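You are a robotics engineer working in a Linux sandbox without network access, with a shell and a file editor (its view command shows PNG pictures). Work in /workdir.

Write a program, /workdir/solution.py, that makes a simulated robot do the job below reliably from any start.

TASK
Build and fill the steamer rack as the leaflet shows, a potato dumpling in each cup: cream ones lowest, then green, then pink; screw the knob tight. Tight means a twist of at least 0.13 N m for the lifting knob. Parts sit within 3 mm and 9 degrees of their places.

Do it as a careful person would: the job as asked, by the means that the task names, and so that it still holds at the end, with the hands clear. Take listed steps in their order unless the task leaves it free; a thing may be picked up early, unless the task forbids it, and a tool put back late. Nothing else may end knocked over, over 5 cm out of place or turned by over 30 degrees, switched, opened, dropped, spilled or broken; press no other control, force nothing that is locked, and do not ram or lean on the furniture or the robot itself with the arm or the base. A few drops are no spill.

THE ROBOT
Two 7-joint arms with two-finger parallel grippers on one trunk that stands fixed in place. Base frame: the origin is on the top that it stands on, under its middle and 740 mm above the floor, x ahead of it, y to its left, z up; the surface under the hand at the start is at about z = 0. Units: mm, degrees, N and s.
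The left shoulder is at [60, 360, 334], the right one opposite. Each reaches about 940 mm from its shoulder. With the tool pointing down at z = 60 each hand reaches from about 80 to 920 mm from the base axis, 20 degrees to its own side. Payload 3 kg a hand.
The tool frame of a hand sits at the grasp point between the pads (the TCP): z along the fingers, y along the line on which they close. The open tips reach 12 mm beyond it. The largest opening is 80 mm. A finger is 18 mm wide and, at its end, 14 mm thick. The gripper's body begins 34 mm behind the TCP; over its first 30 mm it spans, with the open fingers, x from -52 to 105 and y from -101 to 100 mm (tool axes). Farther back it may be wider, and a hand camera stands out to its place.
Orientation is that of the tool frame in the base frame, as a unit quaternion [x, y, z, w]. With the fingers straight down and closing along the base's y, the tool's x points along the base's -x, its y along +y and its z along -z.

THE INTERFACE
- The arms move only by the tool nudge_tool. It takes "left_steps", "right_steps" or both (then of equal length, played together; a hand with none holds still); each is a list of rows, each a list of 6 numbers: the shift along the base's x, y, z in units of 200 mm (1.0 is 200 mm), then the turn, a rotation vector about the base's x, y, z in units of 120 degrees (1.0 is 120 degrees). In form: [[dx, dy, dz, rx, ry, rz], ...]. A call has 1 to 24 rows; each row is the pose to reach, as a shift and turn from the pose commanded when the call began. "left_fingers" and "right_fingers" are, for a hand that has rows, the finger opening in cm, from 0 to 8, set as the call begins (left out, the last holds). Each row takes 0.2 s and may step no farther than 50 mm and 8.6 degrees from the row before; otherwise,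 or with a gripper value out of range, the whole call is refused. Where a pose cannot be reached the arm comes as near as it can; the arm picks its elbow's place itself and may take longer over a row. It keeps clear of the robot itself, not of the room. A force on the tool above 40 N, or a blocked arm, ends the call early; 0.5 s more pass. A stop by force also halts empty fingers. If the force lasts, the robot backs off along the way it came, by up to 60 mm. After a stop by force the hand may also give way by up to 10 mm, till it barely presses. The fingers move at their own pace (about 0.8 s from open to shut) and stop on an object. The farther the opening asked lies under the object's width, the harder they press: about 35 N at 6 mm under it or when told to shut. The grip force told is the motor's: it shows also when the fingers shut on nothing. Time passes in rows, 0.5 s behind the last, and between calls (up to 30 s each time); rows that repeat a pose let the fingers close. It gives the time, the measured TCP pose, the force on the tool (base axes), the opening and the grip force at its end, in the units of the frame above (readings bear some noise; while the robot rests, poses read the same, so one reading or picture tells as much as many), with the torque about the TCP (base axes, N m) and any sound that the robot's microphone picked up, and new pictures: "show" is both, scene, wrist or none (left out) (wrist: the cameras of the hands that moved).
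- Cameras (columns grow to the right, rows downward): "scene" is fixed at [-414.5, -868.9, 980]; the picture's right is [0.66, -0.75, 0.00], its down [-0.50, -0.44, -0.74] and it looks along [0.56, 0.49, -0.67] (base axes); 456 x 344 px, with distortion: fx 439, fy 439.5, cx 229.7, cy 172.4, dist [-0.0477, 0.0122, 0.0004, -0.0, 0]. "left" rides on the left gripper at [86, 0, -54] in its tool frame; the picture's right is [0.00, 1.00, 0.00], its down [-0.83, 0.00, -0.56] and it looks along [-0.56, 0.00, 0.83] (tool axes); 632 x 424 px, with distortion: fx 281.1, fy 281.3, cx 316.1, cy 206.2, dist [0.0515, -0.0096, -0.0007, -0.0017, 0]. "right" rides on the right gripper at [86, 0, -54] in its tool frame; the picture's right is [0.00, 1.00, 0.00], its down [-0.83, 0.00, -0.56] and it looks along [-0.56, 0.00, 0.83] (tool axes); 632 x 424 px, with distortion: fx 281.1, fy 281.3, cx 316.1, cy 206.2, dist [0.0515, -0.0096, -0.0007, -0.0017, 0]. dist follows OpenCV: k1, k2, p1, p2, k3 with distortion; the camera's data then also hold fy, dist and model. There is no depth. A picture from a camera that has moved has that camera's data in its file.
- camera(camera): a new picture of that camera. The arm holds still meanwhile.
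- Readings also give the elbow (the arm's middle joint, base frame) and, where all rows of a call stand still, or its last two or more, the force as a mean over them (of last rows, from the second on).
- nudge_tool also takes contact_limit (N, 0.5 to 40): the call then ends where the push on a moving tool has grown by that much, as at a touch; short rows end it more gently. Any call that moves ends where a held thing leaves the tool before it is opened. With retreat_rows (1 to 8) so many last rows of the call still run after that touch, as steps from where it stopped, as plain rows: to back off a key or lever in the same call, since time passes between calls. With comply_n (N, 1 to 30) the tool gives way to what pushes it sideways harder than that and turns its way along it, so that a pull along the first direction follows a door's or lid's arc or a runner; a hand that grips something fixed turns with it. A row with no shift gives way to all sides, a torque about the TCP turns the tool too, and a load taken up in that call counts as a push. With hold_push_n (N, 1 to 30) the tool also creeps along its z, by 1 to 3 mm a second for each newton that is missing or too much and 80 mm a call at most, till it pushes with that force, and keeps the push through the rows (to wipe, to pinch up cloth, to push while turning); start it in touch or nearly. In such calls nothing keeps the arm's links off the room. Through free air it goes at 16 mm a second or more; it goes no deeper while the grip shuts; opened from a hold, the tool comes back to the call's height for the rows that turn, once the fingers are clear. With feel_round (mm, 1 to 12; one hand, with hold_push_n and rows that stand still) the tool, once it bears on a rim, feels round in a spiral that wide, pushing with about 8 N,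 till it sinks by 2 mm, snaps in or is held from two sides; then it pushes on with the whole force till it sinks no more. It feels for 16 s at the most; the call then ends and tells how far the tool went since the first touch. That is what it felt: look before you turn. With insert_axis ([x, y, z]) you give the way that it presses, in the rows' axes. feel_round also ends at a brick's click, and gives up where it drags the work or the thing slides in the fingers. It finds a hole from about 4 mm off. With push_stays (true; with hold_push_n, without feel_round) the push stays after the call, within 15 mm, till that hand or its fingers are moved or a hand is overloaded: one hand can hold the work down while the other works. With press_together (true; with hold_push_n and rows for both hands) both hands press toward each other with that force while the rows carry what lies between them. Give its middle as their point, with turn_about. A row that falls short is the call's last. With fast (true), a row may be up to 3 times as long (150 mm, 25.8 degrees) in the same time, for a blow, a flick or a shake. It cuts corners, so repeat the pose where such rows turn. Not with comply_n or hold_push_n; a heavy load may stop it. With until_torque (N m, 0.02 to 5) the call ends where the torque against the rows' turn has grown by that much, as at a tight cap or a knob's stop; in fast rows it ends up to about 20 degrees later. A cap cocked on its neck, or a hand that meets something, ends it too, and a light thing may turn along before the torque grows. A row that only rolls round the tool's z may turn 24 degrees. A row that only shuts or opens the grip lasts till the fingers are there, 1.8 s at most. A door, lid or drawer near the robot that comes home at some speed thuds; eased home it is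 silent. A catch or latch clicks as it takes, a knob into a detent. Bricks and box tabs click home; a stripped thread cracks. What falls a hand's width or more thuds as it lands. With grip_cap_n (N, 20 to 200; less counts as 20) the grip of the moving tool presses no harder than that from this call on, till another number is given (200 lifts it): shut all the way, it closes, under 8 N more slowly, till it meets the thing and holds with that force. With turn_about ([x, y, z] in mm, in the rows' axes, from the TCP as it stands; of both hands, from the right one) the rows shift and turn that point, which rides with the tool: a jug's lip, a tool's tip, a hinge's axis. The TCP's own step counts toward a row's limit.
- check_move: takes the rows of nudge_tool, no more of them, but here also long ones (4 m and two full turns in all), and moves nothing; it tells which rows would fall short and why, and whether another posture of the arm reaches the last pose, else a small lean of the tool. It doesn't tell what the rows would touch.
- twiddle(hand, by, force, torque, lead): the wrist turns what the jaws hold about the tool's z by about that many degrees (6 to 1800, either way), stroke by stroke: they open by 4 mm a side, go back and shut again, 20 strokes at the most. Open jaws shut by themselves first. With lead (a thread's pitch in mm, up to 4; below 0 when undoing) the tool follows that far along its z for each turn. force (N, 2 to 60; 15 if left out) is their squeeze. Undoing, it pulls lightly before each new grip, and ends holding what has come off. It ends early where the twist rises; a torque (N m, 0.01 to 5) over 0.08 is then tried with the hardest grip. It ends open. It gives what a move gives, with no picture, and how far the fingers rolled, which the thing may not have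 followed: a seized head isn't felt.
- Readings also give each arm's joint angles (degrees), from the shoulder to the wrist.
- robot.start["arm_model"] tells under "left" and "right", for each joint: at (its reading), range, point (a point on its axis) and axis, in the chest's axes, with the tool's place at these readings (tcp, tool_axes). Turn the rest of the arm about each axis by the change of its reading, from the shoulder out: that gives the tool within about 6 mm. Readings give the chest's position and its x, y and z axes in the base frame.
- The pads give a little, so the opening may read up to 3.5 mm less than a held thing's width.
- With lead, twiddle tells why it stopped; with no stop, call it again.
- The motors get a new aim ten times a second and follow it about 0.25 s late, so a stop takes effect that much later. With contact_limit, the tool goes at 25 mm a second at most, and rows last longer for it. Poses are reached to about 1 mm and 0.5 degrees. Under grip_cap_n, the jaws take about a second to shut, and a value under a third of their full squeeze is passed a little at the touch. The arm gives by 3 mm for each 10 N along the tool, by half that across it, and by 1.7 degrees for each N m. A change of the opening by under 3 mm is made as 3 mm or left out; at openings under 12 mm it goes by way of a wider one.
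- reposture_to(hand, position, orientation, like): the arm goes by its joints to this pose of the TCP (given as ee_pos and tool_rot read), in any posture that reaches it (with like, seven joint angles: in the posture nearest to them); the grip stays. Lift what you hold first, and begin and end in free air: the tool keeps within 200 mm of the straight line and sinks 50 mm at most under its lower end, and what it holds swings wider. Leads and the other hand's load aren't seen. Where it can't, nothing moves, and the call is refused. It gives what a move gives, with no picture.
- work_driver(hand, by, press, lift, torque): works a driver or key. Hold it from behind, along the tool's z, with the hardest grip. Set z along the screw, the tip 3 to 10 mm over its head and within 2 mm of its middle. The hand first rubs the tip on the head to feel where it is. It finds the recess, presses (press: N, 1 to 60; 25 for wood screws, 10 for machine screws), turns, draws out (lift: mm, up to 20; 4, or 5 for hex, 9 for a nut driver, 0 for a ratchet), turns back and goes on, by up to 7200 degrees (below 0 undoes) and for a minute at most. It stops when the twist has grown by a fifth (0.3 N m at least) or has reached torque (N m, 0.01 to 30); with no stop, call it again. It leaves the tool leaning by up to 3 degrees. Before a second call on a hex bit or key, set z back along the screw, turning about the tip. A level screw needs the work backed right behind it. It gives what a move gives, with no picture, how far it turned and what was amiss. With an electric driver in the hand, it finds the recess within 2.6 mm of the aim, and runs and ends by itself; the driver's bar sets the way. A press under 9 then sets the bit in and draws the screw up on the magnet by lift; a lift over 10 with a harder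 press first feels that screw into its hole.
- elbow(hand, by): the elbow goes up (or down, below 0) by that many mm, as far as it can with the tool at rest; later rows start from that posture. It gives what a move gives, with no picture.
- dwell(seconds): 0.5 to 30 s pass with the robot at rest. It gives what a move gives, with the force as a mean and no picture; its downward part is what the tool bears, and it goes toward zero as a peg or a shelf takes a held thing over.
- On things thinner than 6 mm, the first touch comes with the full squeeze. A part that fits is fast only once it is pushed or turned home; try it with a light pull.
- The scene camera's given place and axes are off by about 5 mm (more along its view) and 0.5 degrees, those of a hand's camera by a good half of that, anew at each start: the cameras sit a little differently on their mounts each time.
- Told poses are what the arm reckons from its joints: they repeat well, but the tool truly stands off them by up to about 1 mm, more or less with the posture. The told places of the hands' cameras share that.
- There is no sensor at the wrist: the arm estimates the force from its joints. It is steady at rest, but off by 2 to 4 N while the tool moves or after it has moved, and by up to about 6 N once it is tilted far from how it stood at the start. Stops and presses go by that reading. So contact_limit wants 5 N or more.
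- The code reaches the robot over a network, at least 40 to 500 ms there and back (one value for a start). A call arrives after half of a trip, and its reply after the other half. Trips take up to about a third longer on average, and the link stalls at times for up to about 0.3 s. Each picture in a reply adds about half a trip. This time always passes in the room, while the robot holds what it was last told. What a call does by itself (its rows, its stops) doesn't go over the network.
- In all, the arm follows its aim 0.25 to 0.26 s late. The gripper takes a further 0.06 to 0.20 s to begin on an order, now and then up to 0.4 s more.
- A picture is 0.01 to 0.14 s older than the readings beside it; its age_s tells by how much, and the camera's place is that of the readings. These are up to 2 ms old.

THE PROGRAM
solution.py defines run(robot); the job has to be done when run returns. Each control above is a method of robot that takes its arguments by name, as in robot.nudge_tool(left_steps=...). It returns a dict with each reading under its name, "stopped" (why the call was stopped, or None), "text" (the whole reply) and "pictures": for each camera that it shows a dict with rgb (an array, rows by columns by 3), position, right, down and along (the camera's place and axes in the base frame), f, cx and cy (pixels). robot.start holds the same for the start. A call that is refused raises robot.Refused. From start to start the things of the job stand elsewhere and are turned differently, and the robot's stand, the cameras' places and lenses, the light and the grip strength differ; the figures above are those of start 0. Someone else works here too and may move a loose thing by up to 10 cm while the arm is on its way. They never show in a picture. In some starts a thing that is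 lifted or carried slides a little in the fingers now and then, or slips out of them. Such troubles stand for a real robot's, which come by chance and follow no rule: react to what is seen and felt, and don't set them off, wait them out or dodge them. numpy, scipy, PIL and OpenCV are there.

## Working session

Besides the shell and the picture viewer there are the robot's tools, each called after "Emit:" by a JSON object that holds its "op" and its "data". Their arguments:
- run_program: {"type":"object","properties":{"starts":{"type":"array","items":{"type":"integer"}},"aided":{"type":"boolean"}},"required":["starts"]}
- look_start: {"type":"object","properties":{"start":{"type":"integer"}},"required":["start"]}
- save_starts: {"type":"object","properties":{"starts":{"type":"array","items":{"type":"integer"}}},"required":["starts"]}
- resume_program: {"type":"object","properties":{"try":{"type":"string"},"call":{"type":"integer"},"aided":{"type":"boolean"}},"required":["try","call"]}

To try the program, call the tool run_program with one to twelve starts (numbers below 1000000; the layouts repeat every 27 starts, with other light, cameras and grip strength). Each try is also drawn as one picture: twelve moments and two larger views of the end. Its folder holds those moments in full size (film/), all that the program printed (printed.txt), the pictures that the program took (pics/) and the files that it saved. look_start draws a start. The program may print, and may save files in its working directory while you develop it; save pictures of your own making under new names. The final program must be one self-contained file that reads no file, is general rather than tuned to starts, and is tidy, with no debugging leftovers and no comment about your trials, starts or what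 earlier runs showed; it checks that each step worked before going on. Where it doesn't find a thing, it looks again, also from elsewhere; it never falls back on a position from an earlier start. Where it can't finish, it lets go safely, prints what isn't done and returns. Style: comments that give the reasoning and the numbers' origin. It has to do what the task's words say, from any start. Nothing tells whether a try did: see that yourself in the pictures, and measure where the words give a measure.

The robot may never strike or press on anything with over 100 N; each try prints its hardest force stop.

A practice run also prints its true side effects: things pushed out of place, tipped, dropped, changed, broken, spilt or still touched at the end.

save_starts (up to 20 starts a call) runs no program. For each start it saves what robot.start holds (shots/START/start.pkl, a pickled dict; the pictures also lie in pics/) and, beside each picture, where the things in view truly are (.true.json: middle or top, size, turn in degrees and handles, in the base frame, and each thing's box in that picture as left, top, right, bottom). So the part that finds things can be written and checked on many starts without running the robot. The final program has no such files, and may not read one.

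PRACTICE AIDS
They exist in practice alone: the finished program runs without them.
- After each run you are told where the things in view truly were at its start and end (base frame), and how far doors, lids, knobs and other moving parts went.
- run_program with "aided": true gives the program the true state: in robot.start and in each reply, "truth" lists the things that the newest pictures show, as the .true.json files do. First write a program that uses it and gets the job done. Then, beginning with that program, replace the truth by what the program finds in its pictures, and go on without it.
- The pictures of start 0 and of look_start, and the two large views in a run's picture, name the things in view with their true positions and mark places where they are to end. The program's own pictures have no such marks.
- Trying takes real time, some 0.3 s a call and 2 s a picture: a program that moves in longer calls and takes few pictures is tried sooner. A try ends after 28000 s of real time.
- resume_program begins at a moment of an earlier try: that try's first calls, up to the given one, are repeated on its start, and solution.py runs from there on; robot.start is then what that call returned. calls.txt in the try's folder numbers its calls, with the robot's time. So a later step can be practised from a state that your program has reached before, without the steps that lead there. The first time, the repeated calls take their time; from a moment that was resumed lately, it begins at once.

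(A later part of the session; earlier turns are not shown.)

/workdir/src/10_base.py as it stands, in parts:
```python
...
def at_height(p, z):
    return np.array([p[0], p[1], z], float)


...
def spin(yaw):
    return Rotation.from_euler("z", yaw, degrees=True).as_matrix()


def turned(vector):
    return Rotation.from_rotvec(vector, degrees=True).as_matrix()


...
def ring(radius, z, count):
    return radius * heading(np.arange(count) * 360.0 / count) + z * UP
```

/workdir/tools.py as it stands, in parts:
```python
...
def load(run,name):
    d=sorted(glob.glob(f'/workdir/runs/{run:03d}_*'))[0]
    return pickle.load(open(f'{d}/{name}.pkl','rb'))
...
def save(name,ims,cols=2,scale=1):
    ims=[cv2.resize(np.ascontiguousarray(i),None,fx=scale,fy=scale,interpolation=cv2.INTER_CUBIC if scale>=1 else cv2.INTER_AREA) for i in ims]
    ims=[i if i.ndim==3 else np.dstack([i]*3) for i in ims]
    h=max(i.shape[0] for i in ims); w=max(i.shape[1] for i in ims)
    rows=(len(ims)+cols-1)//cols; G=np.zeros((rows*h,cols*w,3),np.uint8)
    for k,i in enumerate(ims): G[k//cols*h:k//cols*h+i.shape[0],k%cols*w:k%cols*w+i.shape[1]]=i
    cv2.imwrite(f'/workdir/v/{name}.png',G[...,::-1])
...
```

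Emit:
{"op": "run_program", "data": {"starts": [29,34,39,44,49], "aided": true}}

```text
start 29: the program ran to its end; ended at 43 s after 32 calls; force stops 1, the hardest at 40 N; side effects: none; picture: runs/007_start29/film.png
truly, at the start (base frame, mm): steamer foot middle [348.0, -232.0, 94.0], turned -95.0 degrees; plain dumpling middle [224.0, -610.0, 25.0], turned -89.0 degrees; plain dumpling middle [368.0, -606.0, 25.0], turned -89.0 degrees; plain dumpling middle [296.0, -608.0, 25.0], turned -89.0 degrees; plain dumpling middle [221.0, -474.0, 25.0], turned -89.0 degrees; steamer tray middle [244.0, -24.0, 9.0], turned -81.0 degrees; spacer tube middle [181.0, -142.0, 14.0], turned -81.0 degrees; spinach dumpling middle [366.0, -538.0, 25.0], turned -89.0 degrees; spinach dumpling middle [363.0, -402.0, 25.0], turned -89.0 degrees; spinach dumpling middle [223.0, -542.0, 25.0], turned -89.0 degrees; spinach dumpling middle [295.0, -540.0, 25.0], turned -89.0 degrees; steamer tray middle [449.0, -19.0, 9.0], turned -103.0 degrees; spacer tube middle [225.0, -168.0, 14.0], turned -110.0 degrees; beet dumpling middle [293.0, -472.0, 25.0], turned -89.0 degrees; beet dumpling middle [365.0, -470.0, 25.0], turned -89.0 degrees; beet dumpling middle [220.0, -406.0, 25.0], turned -89.0 degrees
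truly, at the end (base frame, mm): steamer foot middle [348.0, -232.0, 94.0], turned -95.0 degrees; plain dumpling middle [224.0, -610.0, 25.0], turned -89.0 degrees; plain dumpling middle [368.0, -606.0, 25.0], turned -89.0 degrees; plain dumpling middle [296.0, -608.0, 25.0], turned -89.0 degrees; plain dumpling middle [221.0, -474.0, 25.0], turned -89.0 degrees; steamer tray middle [244.0, -24.0, 9.0], turned -81.0 degrees; spacer tube middle [181.0, -142.0, 14.0], turned -81.0 degrees; spinach dumpling middle [366.0, -538.0, 25.0], turned -89.0 degrees; spinach dumpling middle [363.0, -402.0, 25.0], turned -89.0 degrees; spinach dumpling middle [223.0, -542.0, 25.0], turned -89.0 degrees; spinach dumpling middle [295.0, -540.0, 25.0], turned -89.0 degrees; steamer tray middle [449.0, -19.0, 9.0], turned -103.0 degrees; spacer tube middle [225.0, -168.0, 14.0], turned -110.0 degrees; beet dumpling middle [293.0, -472.0, 25.0], turned -89.0 degrees; beet dumpling middle [365.0, -470.0, 25.0], turned -89.0 degrees; beet dumpling middle [220.0, -406.0, 25.0], turned -89.0 degrees
!! left aim [330. 640. 330.] at [334.8 625.4 329.3] stopped in row 16 (left hand): the force on the tool passed its limit at 40 N (the reading

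start 34: the program ran to its end; ended at 42 s after 32 calls; force stops 1, the hardest at 40 N; side effects: none; picture: runs/007_start34/film.png
truly, at the start (base frame, mm): steamer foot middle [393.0, -225.0, 94.0], turned -108.0 degrees; plain dumpling middle [223.0, -590.0, 25.0], turned -101.0 degrees; plain dumpling middle [365.0, -617.0, 25.0], turned -101.0 degrees; plain dumpling middle [294.0, -603.0, 25.0], turned -101.0 degrees; plain dumpling middle [249.0, -456.0, 25.0], turned -101.0 degrees; steamer tray middle [267.0, -36.0, 9.0], turned -89.0 degrees; spacer tube middle [273.0, -258.0, 14.0], turned -66.0 degrees; spinach dumpling middle [378.0, -550.0, 25.0], turned -101.0 degrees; spinach dumpling middle [404.0, -417.0, 25.0], turned -101.0 degrees; spinach dumpling middle [236.0, -523.0, 25.0], turned -101.0 degrees; spinach dumpling middle [307.0, -537.0, 25.0], turned -101.0 degrees; steamer tray middle [455.0, -20.0, 9.0], turned -103.0 degrees; spacer tube middle [221.0, -159.0, 14.0], turned -110.0 degrees; beet dumpling middle [320.0, -470.0, 25.0], turned -101.0 degrees; beet dumpling middle [391.0, -484.0, 25.0], turned -101.0 degrees; beet dumpling middle [262.0, -389.0, 25.0], turned -101.0 degrees
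truly, at the end (base frame, mm): steamer foot middle [484.0, -190.0, 94.0], turned -133.0 degrees; plain dumpling middle [223.0, -590.0, 25.0], turned -101.0 degrees; plain dumpling middle [365.0, -617.0, 25.0], turned -101.0 degrees; plain dumpling middle [294.0, -603.0, 25.0], turned -101.0 degrees; plain dumpling middle [249.0, -456.0, 25.0], turned -101.0 degrees; steamer tray middle [267.0, -36.0, 9.0], turned -89.0 degrees; spacer tube middle [273.0, -258.0, 14.0], turned -66.0 degrees; spinach dumpling middle [378.0, -550.0, 25.0], turned -101.0 degrees; spinach dumpling middle [404.0, -417.0, 25.0], turned -101.0 degrees; spinach dumpling middle [236.0, -523.0, 25.0], turned -101.0 degrees; spinach dumpling middle [307.0, -537.0, 25.0], turned -101.0 degrees; steamer tray middle [455.0, -20.0, 9.0], turned -103.0 degrees; spacer tube middle [221.0, -159.0, 14.0], turned -110.0 degrees; beet dumpling middle [320.0, -470.0, 25.0], turned -101.0 degrees; beet dumpling middle [391.0, -484.0, 25.0], turned -101.0 degrees; beet dumpling middle [262.0, -389.0, 25.0], turned -101.0 degrees
!! left aim [330. 640. 330.] at [334.  625.4 328.8] stopped in row 17 (left hand): the force on the tool passed its limit at 40 N (the reading

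start 39: the program ran to its end; ended at 49 s after 32 calls; force stops 1, the hardest at 40 N; side effects: none; picture: runs/007_start39/film.png
truly, at the start (base frame, mm): steamer foot middle [378.0, -217.0, 94.0], turned -78.0 degrees; plain dumpling middle [370.0, -601.0, 25.0], turned -85.0 degrees; plain dumpling middle [299.0, -608.0, 25.0], turned -85.0 degrees; plain dumpling middle [214.0, -479.0, 25.0], turned -85.0 degrees; steamer tray middle [276.0, -30.0, 9.0], turned -84.0 degrees; spacer tube middle [244.0, -160.0, 14.0], turned -81.0 degrees; spinach dumpling middle [364.0, -533.0, 25.0], turned -85.0 degrees; spinach dumpling middle [351.0, -398.0, 25.0], turned -85.0 degrees; spinach dumpling middle [220.0, -547.0, 25.0], turned -85.0 degrees; spinach dumpling middle [292.0, -540.0, 25.0], turned -85.0 degrees; steamer tray middle [491.0, -21.0, 9.0], turned -102.0 degrees; spacer tube middle [188.0, -165.0, 14.0], turned -98.0 degrees; beet dumpling middle [286.0, -472.0, 25.0], turned -85.0 degrees; beet dumpling middle [357.0, -465.0, 25.0], turned -85.0 degrees; beet dumpling middle [207.0, -411.0, 25.0], turned -85.0 degrees; beet dumpling middle [279.0, -405.0, 25.0], turned -85.0 degrees
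truly, at the end (base frame, mm): steamer foot middle [378.0, -217.0, 94.0], turned -78.0 degrees; plain dumpling middle [227.0, -615.0, 25.0], turned -85.0 degrees; plain dumpling middle [370.0, -601.0, 25.0], turned -85.0 degrees; plain dumpling middle [299.0, -608.0, 25.0], turned -85.0 degrees; plain dumpling middle [214.0, -479.0, 25.0], turned -85.0 degrees; steamer tray middle [276.0, -30.0, 9.0], turned -84.0 degrees; spacer tube middle [244.0, -160.0, 14.0], turned -81.0 degrees; spinach dumpling middle [364.0, -533.0, 25.0], turned -85.0 degrees; spinach dumpling middle [351.0, -398.0, 25.0], turned -85.0 degrees; spinach dumpling middle [220.0, -547.0, 25.0], turned -85.0 degrees; spinach dumpling middle [292.0, -540.0, 25.0], turned -85.0 degrees; steamer tray middle [491.0, -21.0, 9.0], turned -102.0 degrees; spacer tube middle [188.0, -165.0, 14.0], turned -98.0 degrees; beet dumpling middle [286.0, -472.0, 25.0], turned -85.0 degrees; beet dumpling middle [357.0, -465.0, 25.0], turned -85.0 degrees; beet dumpling middle [207.0, -411.0, 25.0], turned -85.0 degrees
!! left aim [330. 640. 330.] at [334.4 624.8 328. ] stopped in row 16 (left hand): the force on the tool passed its limit at 40 N (the reading

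start 44: the program ran to its end; ended at 42 s after 32 calls; force stops 1, the hardest at 40 N; side effects: none; picture: runs/007_start44/film.png
truly, at the start (base frame, mm): steamer foot middle [329.0, -236.0, 94.0], turned -97.0 degrees; plain dumpling middle [239.0, -597.0, 25.0], turned -84.0 degrees; plain dumpling middle [382.0, -581.0, 25.0], turned -84.0 degrees; plain dumpling middle [311.0, -589.0, 25.0], turned -84.0 degrees; plain dumpling middle [224.0, -462.0, 25.0], turned -84.0 degrees; steamer tray middle [263.0, -35.0, 9.0], turned -91.0 degrees; spacer tube middle [173.0, -172.0, 14.0], turned -96.0 degrees; spinach dumpling middle [375.0, -513.0, 25.0], turned -84.0 degrees; spinach dumpling middle [360.0, -378.0, 25.0], turned -84.0 degrees; spinach dumpling middle [232.0, -529.0, 25.0], turned -84.0 degrees; spinach dumpling middle [303.0, -521.0, 25.0], turned -84.0 degrees; steamer tray middle [454.0, -26.0, 9.0], turned -111.0 degrees; spacer tube middle [216.0, -202.0, 14.0], turned -90.0 degrees; beet dumpling middle [296.0, -454.0, 25.0], turned -84.0 degrees; beet dumpling middle [367.0, -446.0, 25.0], turned -84.0 degrees; beet dumpling middle [217.0, -394.0, 25.0], turned -84.0 degrees
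truly, at the end (base frame, mm): steamer foot middle [329.0, -236.0, 94.0], turned -97.0 degrees; plain dumpling middle [239.0, -597.0, 25.0], turned -84.0 degrees; plain dumpling middle [382.0, -581.0, 25.0], turned -84.0 degrees; plain dumpling middle [311.0, -589.0, 25.0], turned -84.0 degrees; plain dumpling middle [224.0, -462.0, 25.0], turned -84.0 degrees; steamer tray middle [263.0, -35.0, 9.0], turned -91.0 degrees; spacer tube middle [173.0, -172.0, 14.0], turned -96.0 degrees; spinach dumpling middle [375.0, -513.0, 25.0], turned -84.0 degrees; spinach dumpling middle [360.0, -378.0, 25.0], turned -84.0 degrees; spinach dumpling middle [232.0, -529.0, 25.0], turned -84.0 degrees; spinach dumpling middle [303.0, -521.0, 25.0], turned -84.0 degrees; steamer tray middle [454.0, -26.0, 9.0], turned -111.0 degrees; spacer tube middle [216.0, -202.0, 14.0], turned -90.0 degrees; beet dumpling middle [296.0, -454.0, 25.0], turned -84.0 degrees; beet dumpling middle [367.0, -446.0, 25.0], turned -84.0 degrees; beet dumpling middle [217.0, -394.0, 25.0], turned -84.0 degrees
!! left aim [330. 640. 330.] at [331.9 625.7 329.6] stopped in row 16 (left hand): the force on the tool passed its limit at 40 N (the reading

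start 49: the program ran to its end; ended at 55 s after 32 calls; force stops 1, the hardest at 40 N; side effects: none; picture: runs/007_start49/film.png
truly, at the start (base frame, mm): steamer foot middle [375.0, -206.0, 94.0], turned -93.0 degrees; plain dumpling middle [224.0, -588.0, 25.0], turned -99.0 degrees; plain dumpling middle [367.0, -610.0, 25.0], turned -99.0 degrees; plain dumpling middle [296.0, -599.0, 25.0], turned -99.0 degrees; plain dumpling middle [245.0, -453.0, 25.0], turned -99.0 degrees; steamer tray middle [228.0, -17.0, 9.0], turned -85.0 degrees; spinach dumpling middle [377.0, -543.0, 25.0], turned -99.0 degrees; spinach dumpling middle [398.0, -408.0, 25.0], turned -99.0 degrees; spinach dumpling middle [235.0, -521.0, 25.0], turned -99.0 degrees; spinach dumpling middle [306.0, -532.0, 25.0], turned -99.0 degrees; steamer tray middle [453.0, -23.0, 9.0], turned -100.0 degrees; spacer tube middle [249.0, -215.0, 14.0], turned -82.0 degrees; beet dumpling middle [316.0, -464.0, 25.0], turned -99.0 degrees; beet dumpling middle [388.0, -475.0, 25.0], turned -99.0 degrees; beet dumpling middle [256.0, -386.0, 25.0], turned -99.0 degrees; beet dumpling middle [327.0, -397.0, 25.0], turned -99.0 degrees
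truly, at the end (base frame, mm): steamer foot middle [375.0, -206.0, 94.0], turned -93.0 degrees; plain dumpling middle [224.0, -588.0, 25.0], turned -99.0 degrees; plain dumpling middle [367.0, -610.0, 25.0], turned -99.0 degrees; plain dumpling middle [296.0, -599.0, 25.0], turned -99.0 degrees; plain dumpling middle [245.0, -453.0, 25.0], turned -99.0 degrees; spacer tube middle [181.0, -155.0, 14.0], turned -66.0 degrees; spinach dumpling middle [377.0, -543.0, 25.0], turned -99.0 degrees; spinach dumpling middle [398.0, -408.0, 25.0], turned -99.0 degrees; spinach dumpling middle [235.0, -521.0, 25.0], turned -99.0 degrees; spinach dumpling middle [306.0, -532.0, 25.0], turned -99.0 degrees; steamer tray middle [453.0, -23.0, 9.0], turned -100.0 degrees; spacer tube middle [249.0, -215.0, 14.0], turned -82.0 degrees; beet dumpling middle [316.0, -464.0, 25.0], turned -99.0 degrees; beet dumpling middle [388.0, -475.0, 25.0], turned -99.0 degrees; beet dumpling middle [256.0, -386.0, 25.0], turned -99.0 degrees; beet dumpling middle [327.0, -397.0, 25.0], turned -99.0 degrees
!! left aim [330. 640. 330.] at [331.1 625.6 330.6] stopped in row 17 (left hand): the force on the tool passed its limit at 40 N (the reading
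```

```bash
cd /workdir; ls runs; python3 -c "
from tools import *
save('a',[load(r,n)['rgb'][::-1,::-1] for r,ns in ((7,['s0','s1','s2','p0','p1','p3']),(8,['s1','p2','u1']),(9,['s1','p2','b0'])) for n in ns],3,1.0)
"
```

```text
003_start0
004_start0
005_start1
006_start1
007_start29
007_start34
007_start39
007_start44
007_start49Traceback (most recent call last):
  File "<string>", line 3, in <module>
    save('a',[load(r,n)['rgb'][::-1,::-1] for r,ns in ((7,['s0','s1','s2','p0','p1','p3']),(8,['s1','p2','u1']),(9,['s1','p2','b0'])) for n in ns],3,1.0)
              ~~~~^^^^^
  File "/workdir/tools.py", line 3, in load
    d=sorted(glob.glob(f'/workdir/runs/{run:03d}_*'))[0]
      ~~~~~~~~~~~~~~~~~~~~~~~~~~~~~~~~~~~~~~~~~~~~~~~^^^
IndexError: list index out of range
```

View /workdir/v/a.png

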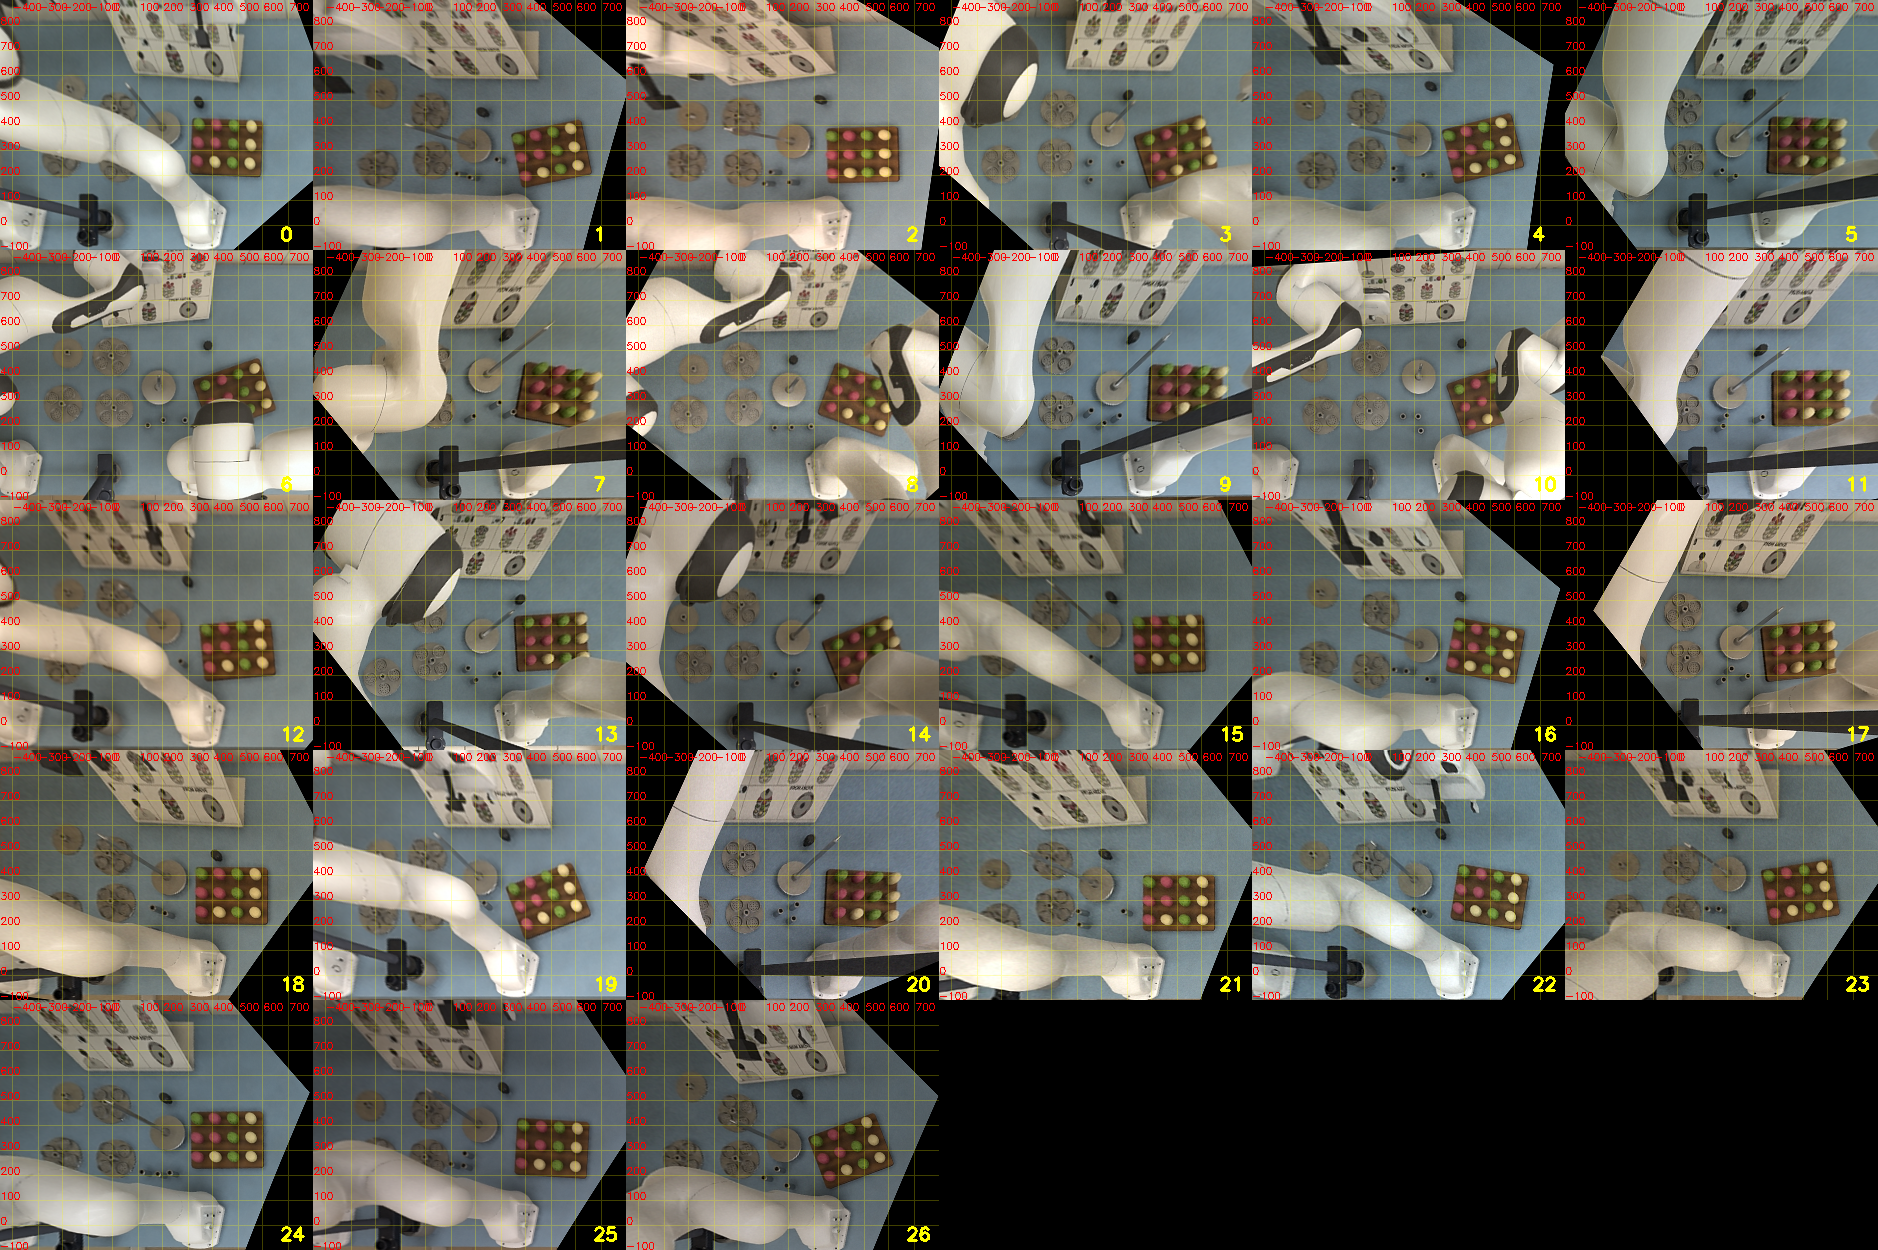

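```bash
cd /workdir
sed -i "s#    d=sorted(glob.glob(f'/workdir/runs/{run:03d}_\*'))\[0\]#    d=sorted(glob.glob(f'/workdir/runs/{run:03d}_*'))[0] if isinstance(run,int) else '/workdir/runs/'+run#" tools.py; python3 -c "
from tools import *
save('a',[load('007_start%d'%r,n)['rgb'][::-1,::-1] for r,ns in ((29,['s0','s1','s2','p0','p1','p3']),(39,['s1','p2','u1']),(44,['s1','p2','b0'])) for n in ns],3,1.0)
"
```

```text
(no output)
```

View /workdir/v/a.png

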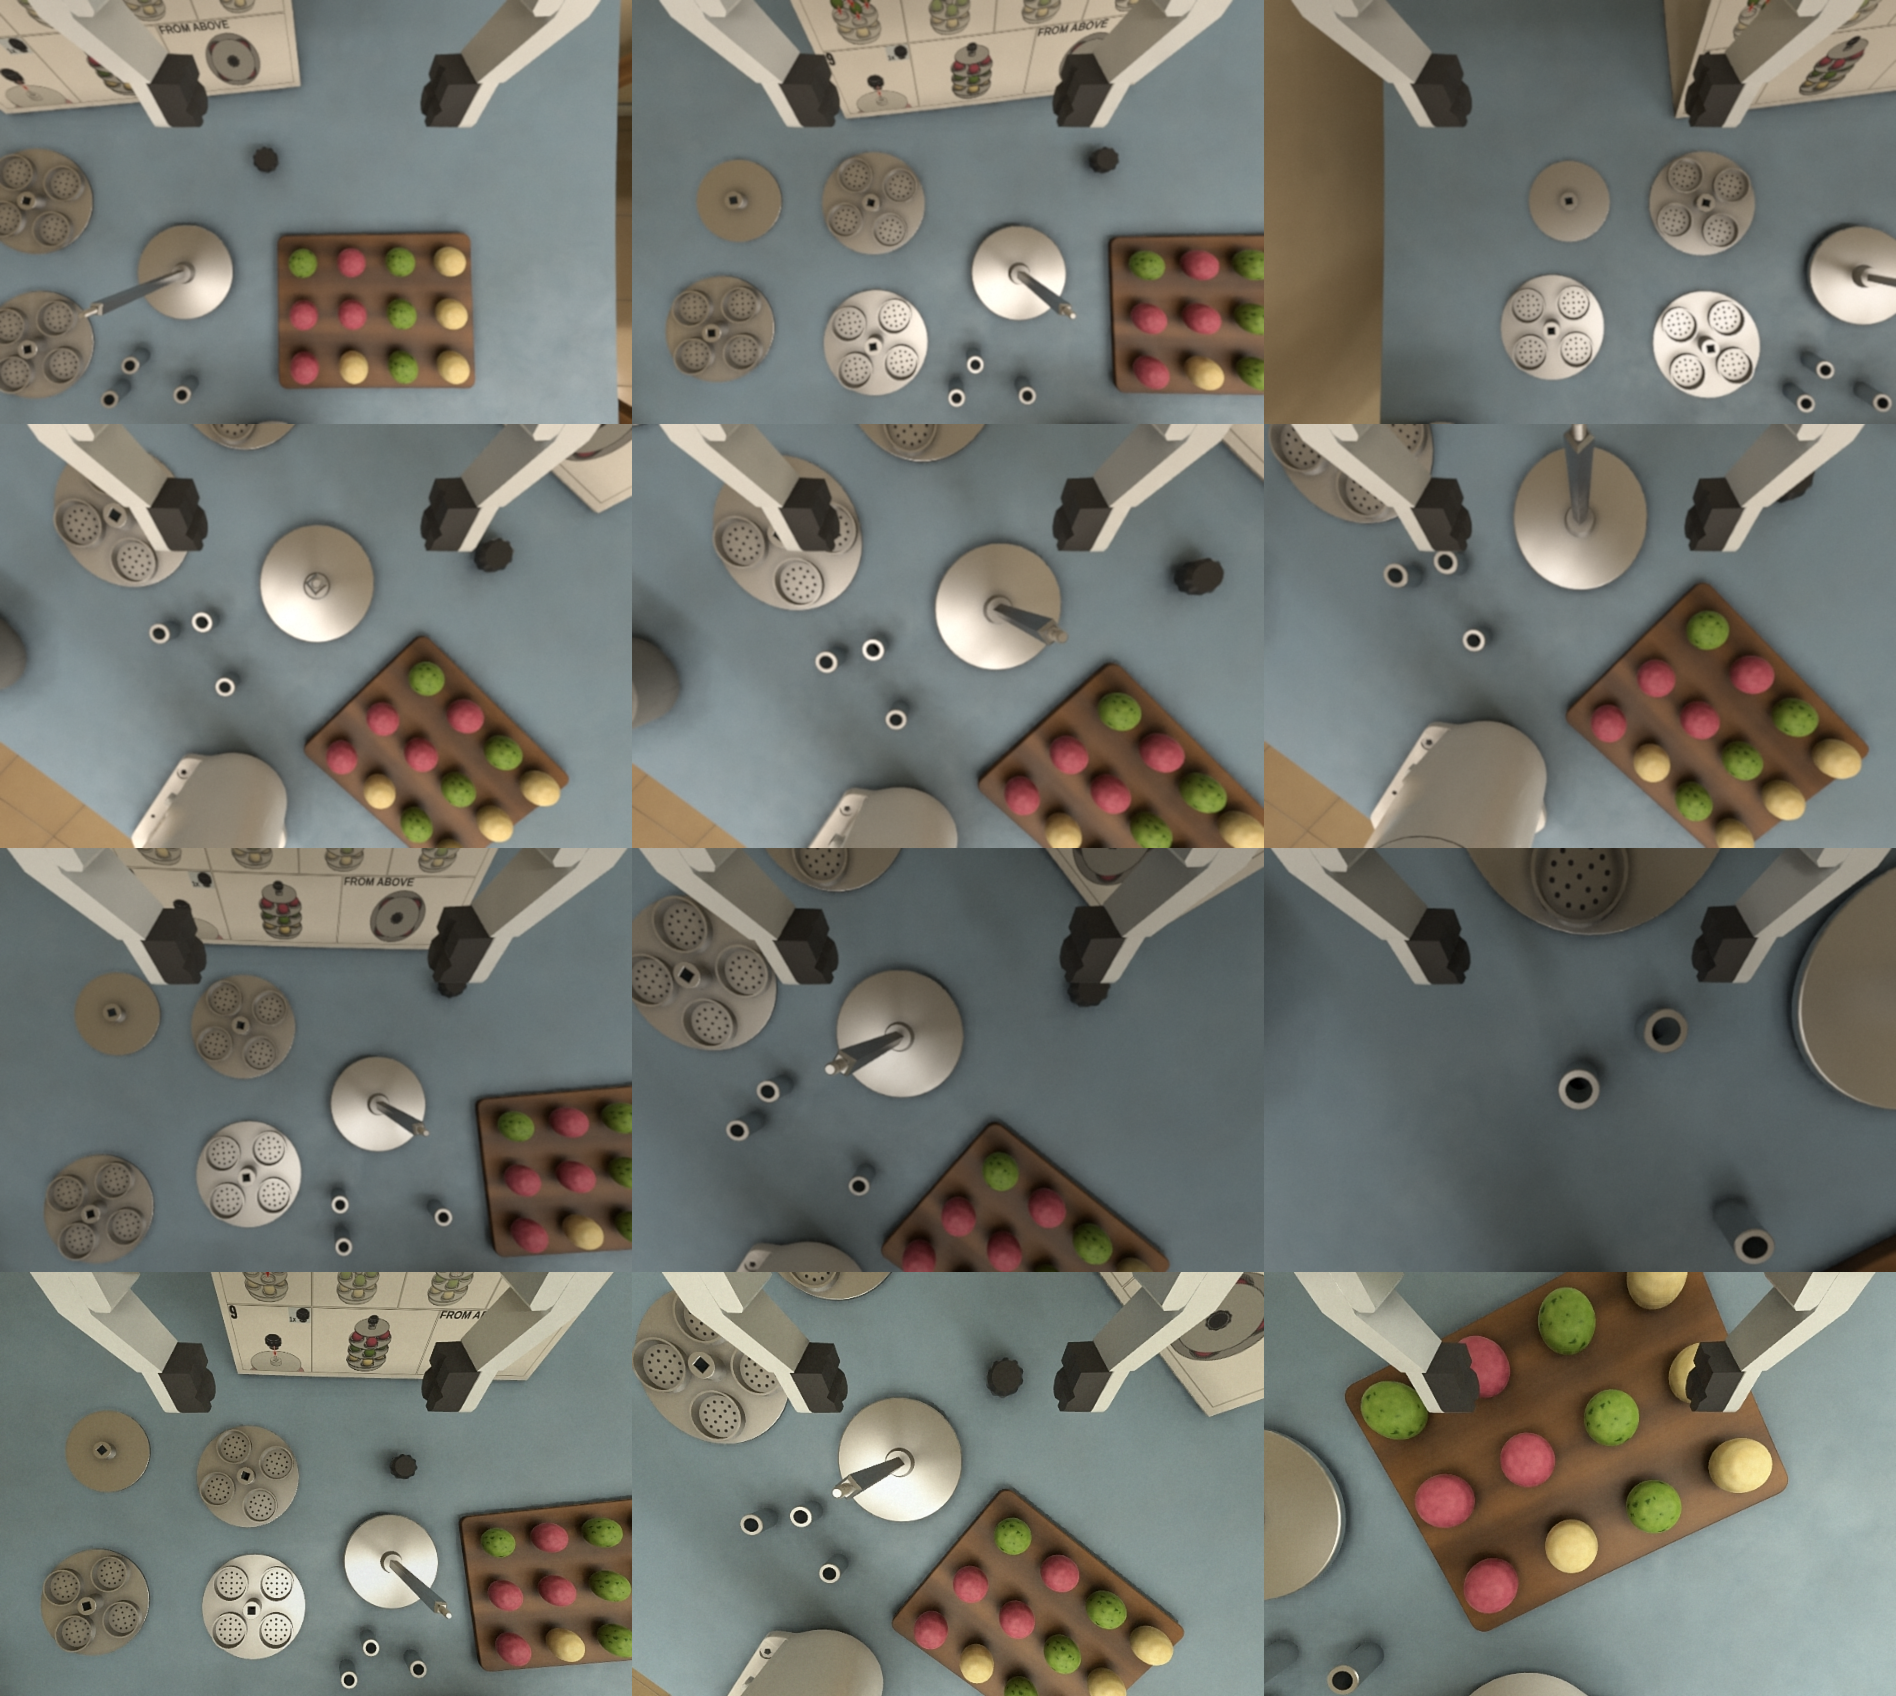

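```bash
cd /workdir; cat > src/20_view.py <<'EOF'
# ---------------------------------------------------------------- pictures

def camera_axes(picture):
    told = np.column_stack([picture["right"], picture["down"], picture["along"]])
    return Rotation.from_matrix(told).as_matrix()


def blur(image, sigma):
    return cv2.GaussianBlur(image, None, sigma)


def disc_kernel(diameter):
    size = int(diameter) // 2 * 2 + 1
    return cv2.getStructuringElement(cv2.MORPH_ELLIPSE, (size, size))


def look_up(image, uv, outside=np.nan):
    """The image's values at pixel positions of any shape."""
    flat = uv.reshape(-1, uv.shape[-2] if uv.ndim > 1 else 1, 2).astype(np.float32)
    values = cv2.remap(image, flat[..., 0], flat[..., 1], cv2.INTER_LINEAR,
                       borderValue=(outside,) * 3)
    return values.reshape(uv.shape[:-1] + image.shape[2:])


class View:
    """A hand camera's picture, with the camera's place corrected by `mount`
    (a shift and a turn in the camera's own axes)."""

    def __init__(self, picture, mount, tool_in_camera, opening):
        self.K = np.array([[picture["f"], 0, picture["cx"]],
                           [0, picture["fy"], picture["cy"]], [0, 0, 1]])
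        self.dist = np.array(picture["dist"], float)
        self.told = np.array(picture["position"], float), camera_axes(picture)
        self.tcp = self.told[0] + self.told[1] @ tool_in_camera[0]
        self.tool_axes = self.told[1] @ tool_in_camera[1]
        self.remount(mount)
        # In logarithms, shade and colour cast are mere offsets.
        self.log = np.log(picture["rgb"].astype(np.float32) + 6)
        self.grey = self.log.mean(2)
        self.free = self._past_fingers(opening)

    def remount(self, mount):
        self.eye = self.told[0] + self.told[1] @ mount[:3]
        self.axes = self.told[1] @ turned(mount[3:])

    def project(self, points):
        c = (np.asarray(points, float) - self.eye) @ self.axes
        depth = np.maximum(c[..., 2], 1.0)
        x, y = np.clip(c[..., 0] / depth, -2, 2), np.clip(c[..., 1] / depth, -2, 2)
        k1, k2, p1, p2, k3 = self.dist
        r2 = x * x + y * y
        gain = 1 + r2 * (k1 + r2 * (k2 + r2 * k3))
        xd = x * gain + 2 * p1 * x * y + p2 * (r2 + 2 * x * x)
        yd = y * gain + p1 * (r2 + 2 * y * y) + 2 * p2 * x * y
        return np.stack([xd, yd], -1) * np.diag(self.K)[:2] + self.K[:2, 2]

    def rays(self, uv):
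        """Unit directions of sight through these pixels."""
        n = cv2.undistortPoints(np.asarray(uv, float).reshape(-1, 1, 2), self.K, self.dist)[:, 0]
        d = np.column_stack([n, np.ones(len(n))]) @ self.axes.T
        return d / np.linalg.norm(d, axis=1, keepdims=True)

    def on_level(self, uv, z):
        d = self.rays(uv)
        return self.eye + d * (z - self.eye[2]) / np.minimum(d[:, 2:], -1e-3)

    def sees(self, points):
        """Which of the points lie in the picture and not behind a finger."""
        return look_up(self.free, self.project(points), 0) > 0.99

    def flat(self, image, centre, half, step, axes=np.eye(3)):
        """The image redrawn on a square of a plane, and the plane's point for each pixel."""
        a = np.arange(-half, half + step / 2, step)
        points = centre + a[:, None, None] * axes[:, 0] + a[None, :, None] * axes[:, 1]
        return look_up(image, self.project(points)), points

    def _past_fingers(self, opening):
        free = np.ones(self.grey.shape, np.float32)
        for low, high in finger_boxes(opening):
            corners = box_corners(low - 2, high + 2) @ self.tool_axes.T + self.tcp
            cv2.fillConvexPoly(free, cv2.convexHull(self.project(corners).astype(np.int32)), 0)
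        return free

    def tints(self, table):
        """Per pixel: warmth (red over blue) and greenness, both counted from the table's."""
        return tints_of(blur(self.log, 1.0)) - table


def tints_of(log):
    r, g, b = log[..., 0], log[..., 1], log[..., 2]
    return np.stack([r - b, g - (r + b) / 2], -1)


def table_tint(view):
    """The table's colour: the commonest one in a view from high above."""
    tints = tints_of(blur(view.log, 2.0))[view.free > 0][::7]
    bluer = tints[tints[:, 0] <= np.percentile(tints[:, 0], 55)]
    return np.median(bluer, axis=0)


EOF
cat > src/40_room.py <<'EOF'
def finger_boxes(opening):
    """Both fingers as boxes (low and high corner) in the tool's frame: tip, slant, root."""
    boxes = []
    for x, y0, y1, z0, z1 in ((9, 0, 15, -7, 12), (10, 8, 21, -16, -7), (10.5, 11, 27, -36, -16)):
        for side in (1, -1):
            ys = sorted([side * (opening / 2 + y0), side * (opening / 2 + y1)])
            boxes.append([[-x, ys[0], z0], [x, ys[1], z1]])
    return np.array(boxes, float)


def box_corners(low, high):
    return np.where(np.indices((2, 2, 2)).reshape(3, -1).T, high, low)


EOF
cat > dev.py <<'EOF'
import glob, pickle, os, sys
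from tools import load, save, plane
exec(''.join(open(f).read() for f in sorted(glob.glob('/workdir/src/[0-9]*.py'))))
np.set_printoptions(suppress=True,precision=2,linewidth=170)
_s=pickle.load(open('/workdir/shots/0/start.pkl','rb')); _p=_s['pictures']['right']; _A=camera_axes(_p)
TIC=(_A.T@(np.array(_s['right_ee_pos'])-_p['position']),_A.T@Rotation.from_quat(_s['right_tool_rot']).as_matrix())
def V(run,name,mount=np.zeros(6)):
    p=load(run,name); v=View(p,mount,TIC,p['width']); v.rgb=p['rgb']; v.truth=p.get('truth'); v.pic=p; return v
R7=['007_start%d'%s for s in (29,34,39,44,49)]
def u8(a,lo,hi): return (np.clip((np.nan_to_num(a)-lo)/(hi-lo),0,1)*255).astype(np.uint8)
EOF
cat > t1.py <<'EOF'
from dev import *
for r in R7:
    t=table_tint(V(r,'s1')); print(r,t,table_tint(V(r,'s0')))
    D={}
    for n in ['s0','s1','s2','b0']:
        v=V(r,n); T=np.dstack([v.tints(t),blur(v.grey,1)-np.median(v.grey)])
        for th in v.truth:
            c=np.array(th['centre']); 
            if 'dumpling' in th['name']:
                P=c+np.r_[ring(14,4,12),ring(6,4,6)]; D.setdefault(th['name'][:5],[]).append(look_up(T,v.project(P))[v.sees(P)])
                P=at_height(c,10)+ring(49,0,4)@spin(th['yaw']+45).T*0.7; D.setdefault('board',[]).append(look_up(T,v.project(P))[v.sees(P)])
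            elif 'tray' in th['name'] or 'foot' in th['name']:
                P=at_height(c,5)+ring(55,0,30); D.setdefault('steel',[]).append(look_up(T,v.project(P))[v.sees(P)])
    for k,a in D.items():
        a=np.concatenate(a); print('  ',k,*[np.percentile(a[:,i],[3,50,97]) for i in range(3)])
ims=[]
for r in R7[:3]:
    v=V(r,'s1'); T=v.tints(table_tint(v)); ims+=[u8(T[...,0]*v.free,-0.1,0.6),u8(T[...,1],-0.4,0.4)]
save('a',ims[::2]+ims[1::2],3,0.8)
EOF
python3 t1.py
```

```text
007_start29 [-0.09  0.04] [-0.09  0.04]
   steel [0.15 0.29 0.4 ] [-0.03 -0.01  0.01] [-0.31  0.12  0.77]
   plain [0.57 0.62 0.76] [0.07 0.08 0.12] [-0.08  0.34  0.53]
   board [0.5  0.64 0.86] [-0.05 -0.04  0.03] [-0.78 -0.4  -0.02]
   spina [0.69 0.81 0.94] [0.38 0.46 0.52] [-0.73 -0.29  0.  ]
   beet  [0.67 0.75 0.83] [-0.47 -0.43 -0.38] [-0.54 -0.16  0.04]
007_start34 [-0.19  0.04] [-0.2   0.04]
   steel [0.19 0.3  0.42] [-0.04 -0.01  0.01] [-0.42  0.05  0.67]
   plain [0.58 0.65 0.8 ] [0.07 0.09 0.13] [-0.29  0.23  0.46]
   board [0.5  0.64 0.9 ] [-0.05 -0.04  0.11] [-0.78 -0.4  -0.08]
   spina [0.69 0.83 0.98] [0.39 0.47 0.51] [-0.95 -0.39 -0.06]
   beet  [0.68 0.76 0.86] [-0.46 -0.43 -0.38] [-0.76 -0.24 -0.01]
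007_start39 [-0.1   0.04] [-0.11  0.04]
   steel [nan nan nan] [nan nan nan] [nan nan nan]
   plain [0.58 0.68 0.87] [0.07 0.1  0.14] [-0.49  0.17  0.5 ]
   board [0.51 0.65 0.88] [-0.34 -0.04  0.35] [-0.72 -0.34  0.37]
   spina [0.7  0.85 1.09] [0.39 0.48 0.55] [-1.14 -0.4  -0.02]
   beet  [0.69 0.78 0.91] [-0.47 -0.44 -0.38] [-0.95 -0.28  0.01]
007_start44 [-0.08  0.07] [-0.09  0.07]
   steel [0.09 0.28 0.41] [-0.06 -0.02  0.01] [-0.42  0.14  0.7 ]
   plain [0.52 0.64 0.82] [0.08 0.09 0.13] [-0.28  0.26  0.54]
   board [0.51 0.66 0.89] [-0.06 -0.03  0.23] [-0.71 -0.35  0.03]
   spina [0.69 0.84 1.07] [0.37 0.47 0.58] [-1.01 -0.31  0.02]
   beet  [0.66 0.76 0.87] [-0.47 -0.43 -0.37] [-0.72 -0.19  0.05]
007_start49 [-0.23  0.02] [-0.24  0.02]
   steel [0.22 0.29 0.4 ] [-0.03 -0.02  0.01] [-0.42  0.08  0.73]
   plain [0.58 0.64 0.81] [0.07 0.08 0.12] [-0.28  0.25  0.49]
   board [0.5  0.63 0.89] [-0.06 -0.04  0.13] [-0.77 -0.4  -0.05]
   spina [0.69 0.83 0.98] [0.38 0.47 0.52] [-0.92 -0.37 -0.01]
   beet  [0.68 0.76 0.87] [-0.48 -0.44 -0.39] [-0.79 -0.22  0.02]
```

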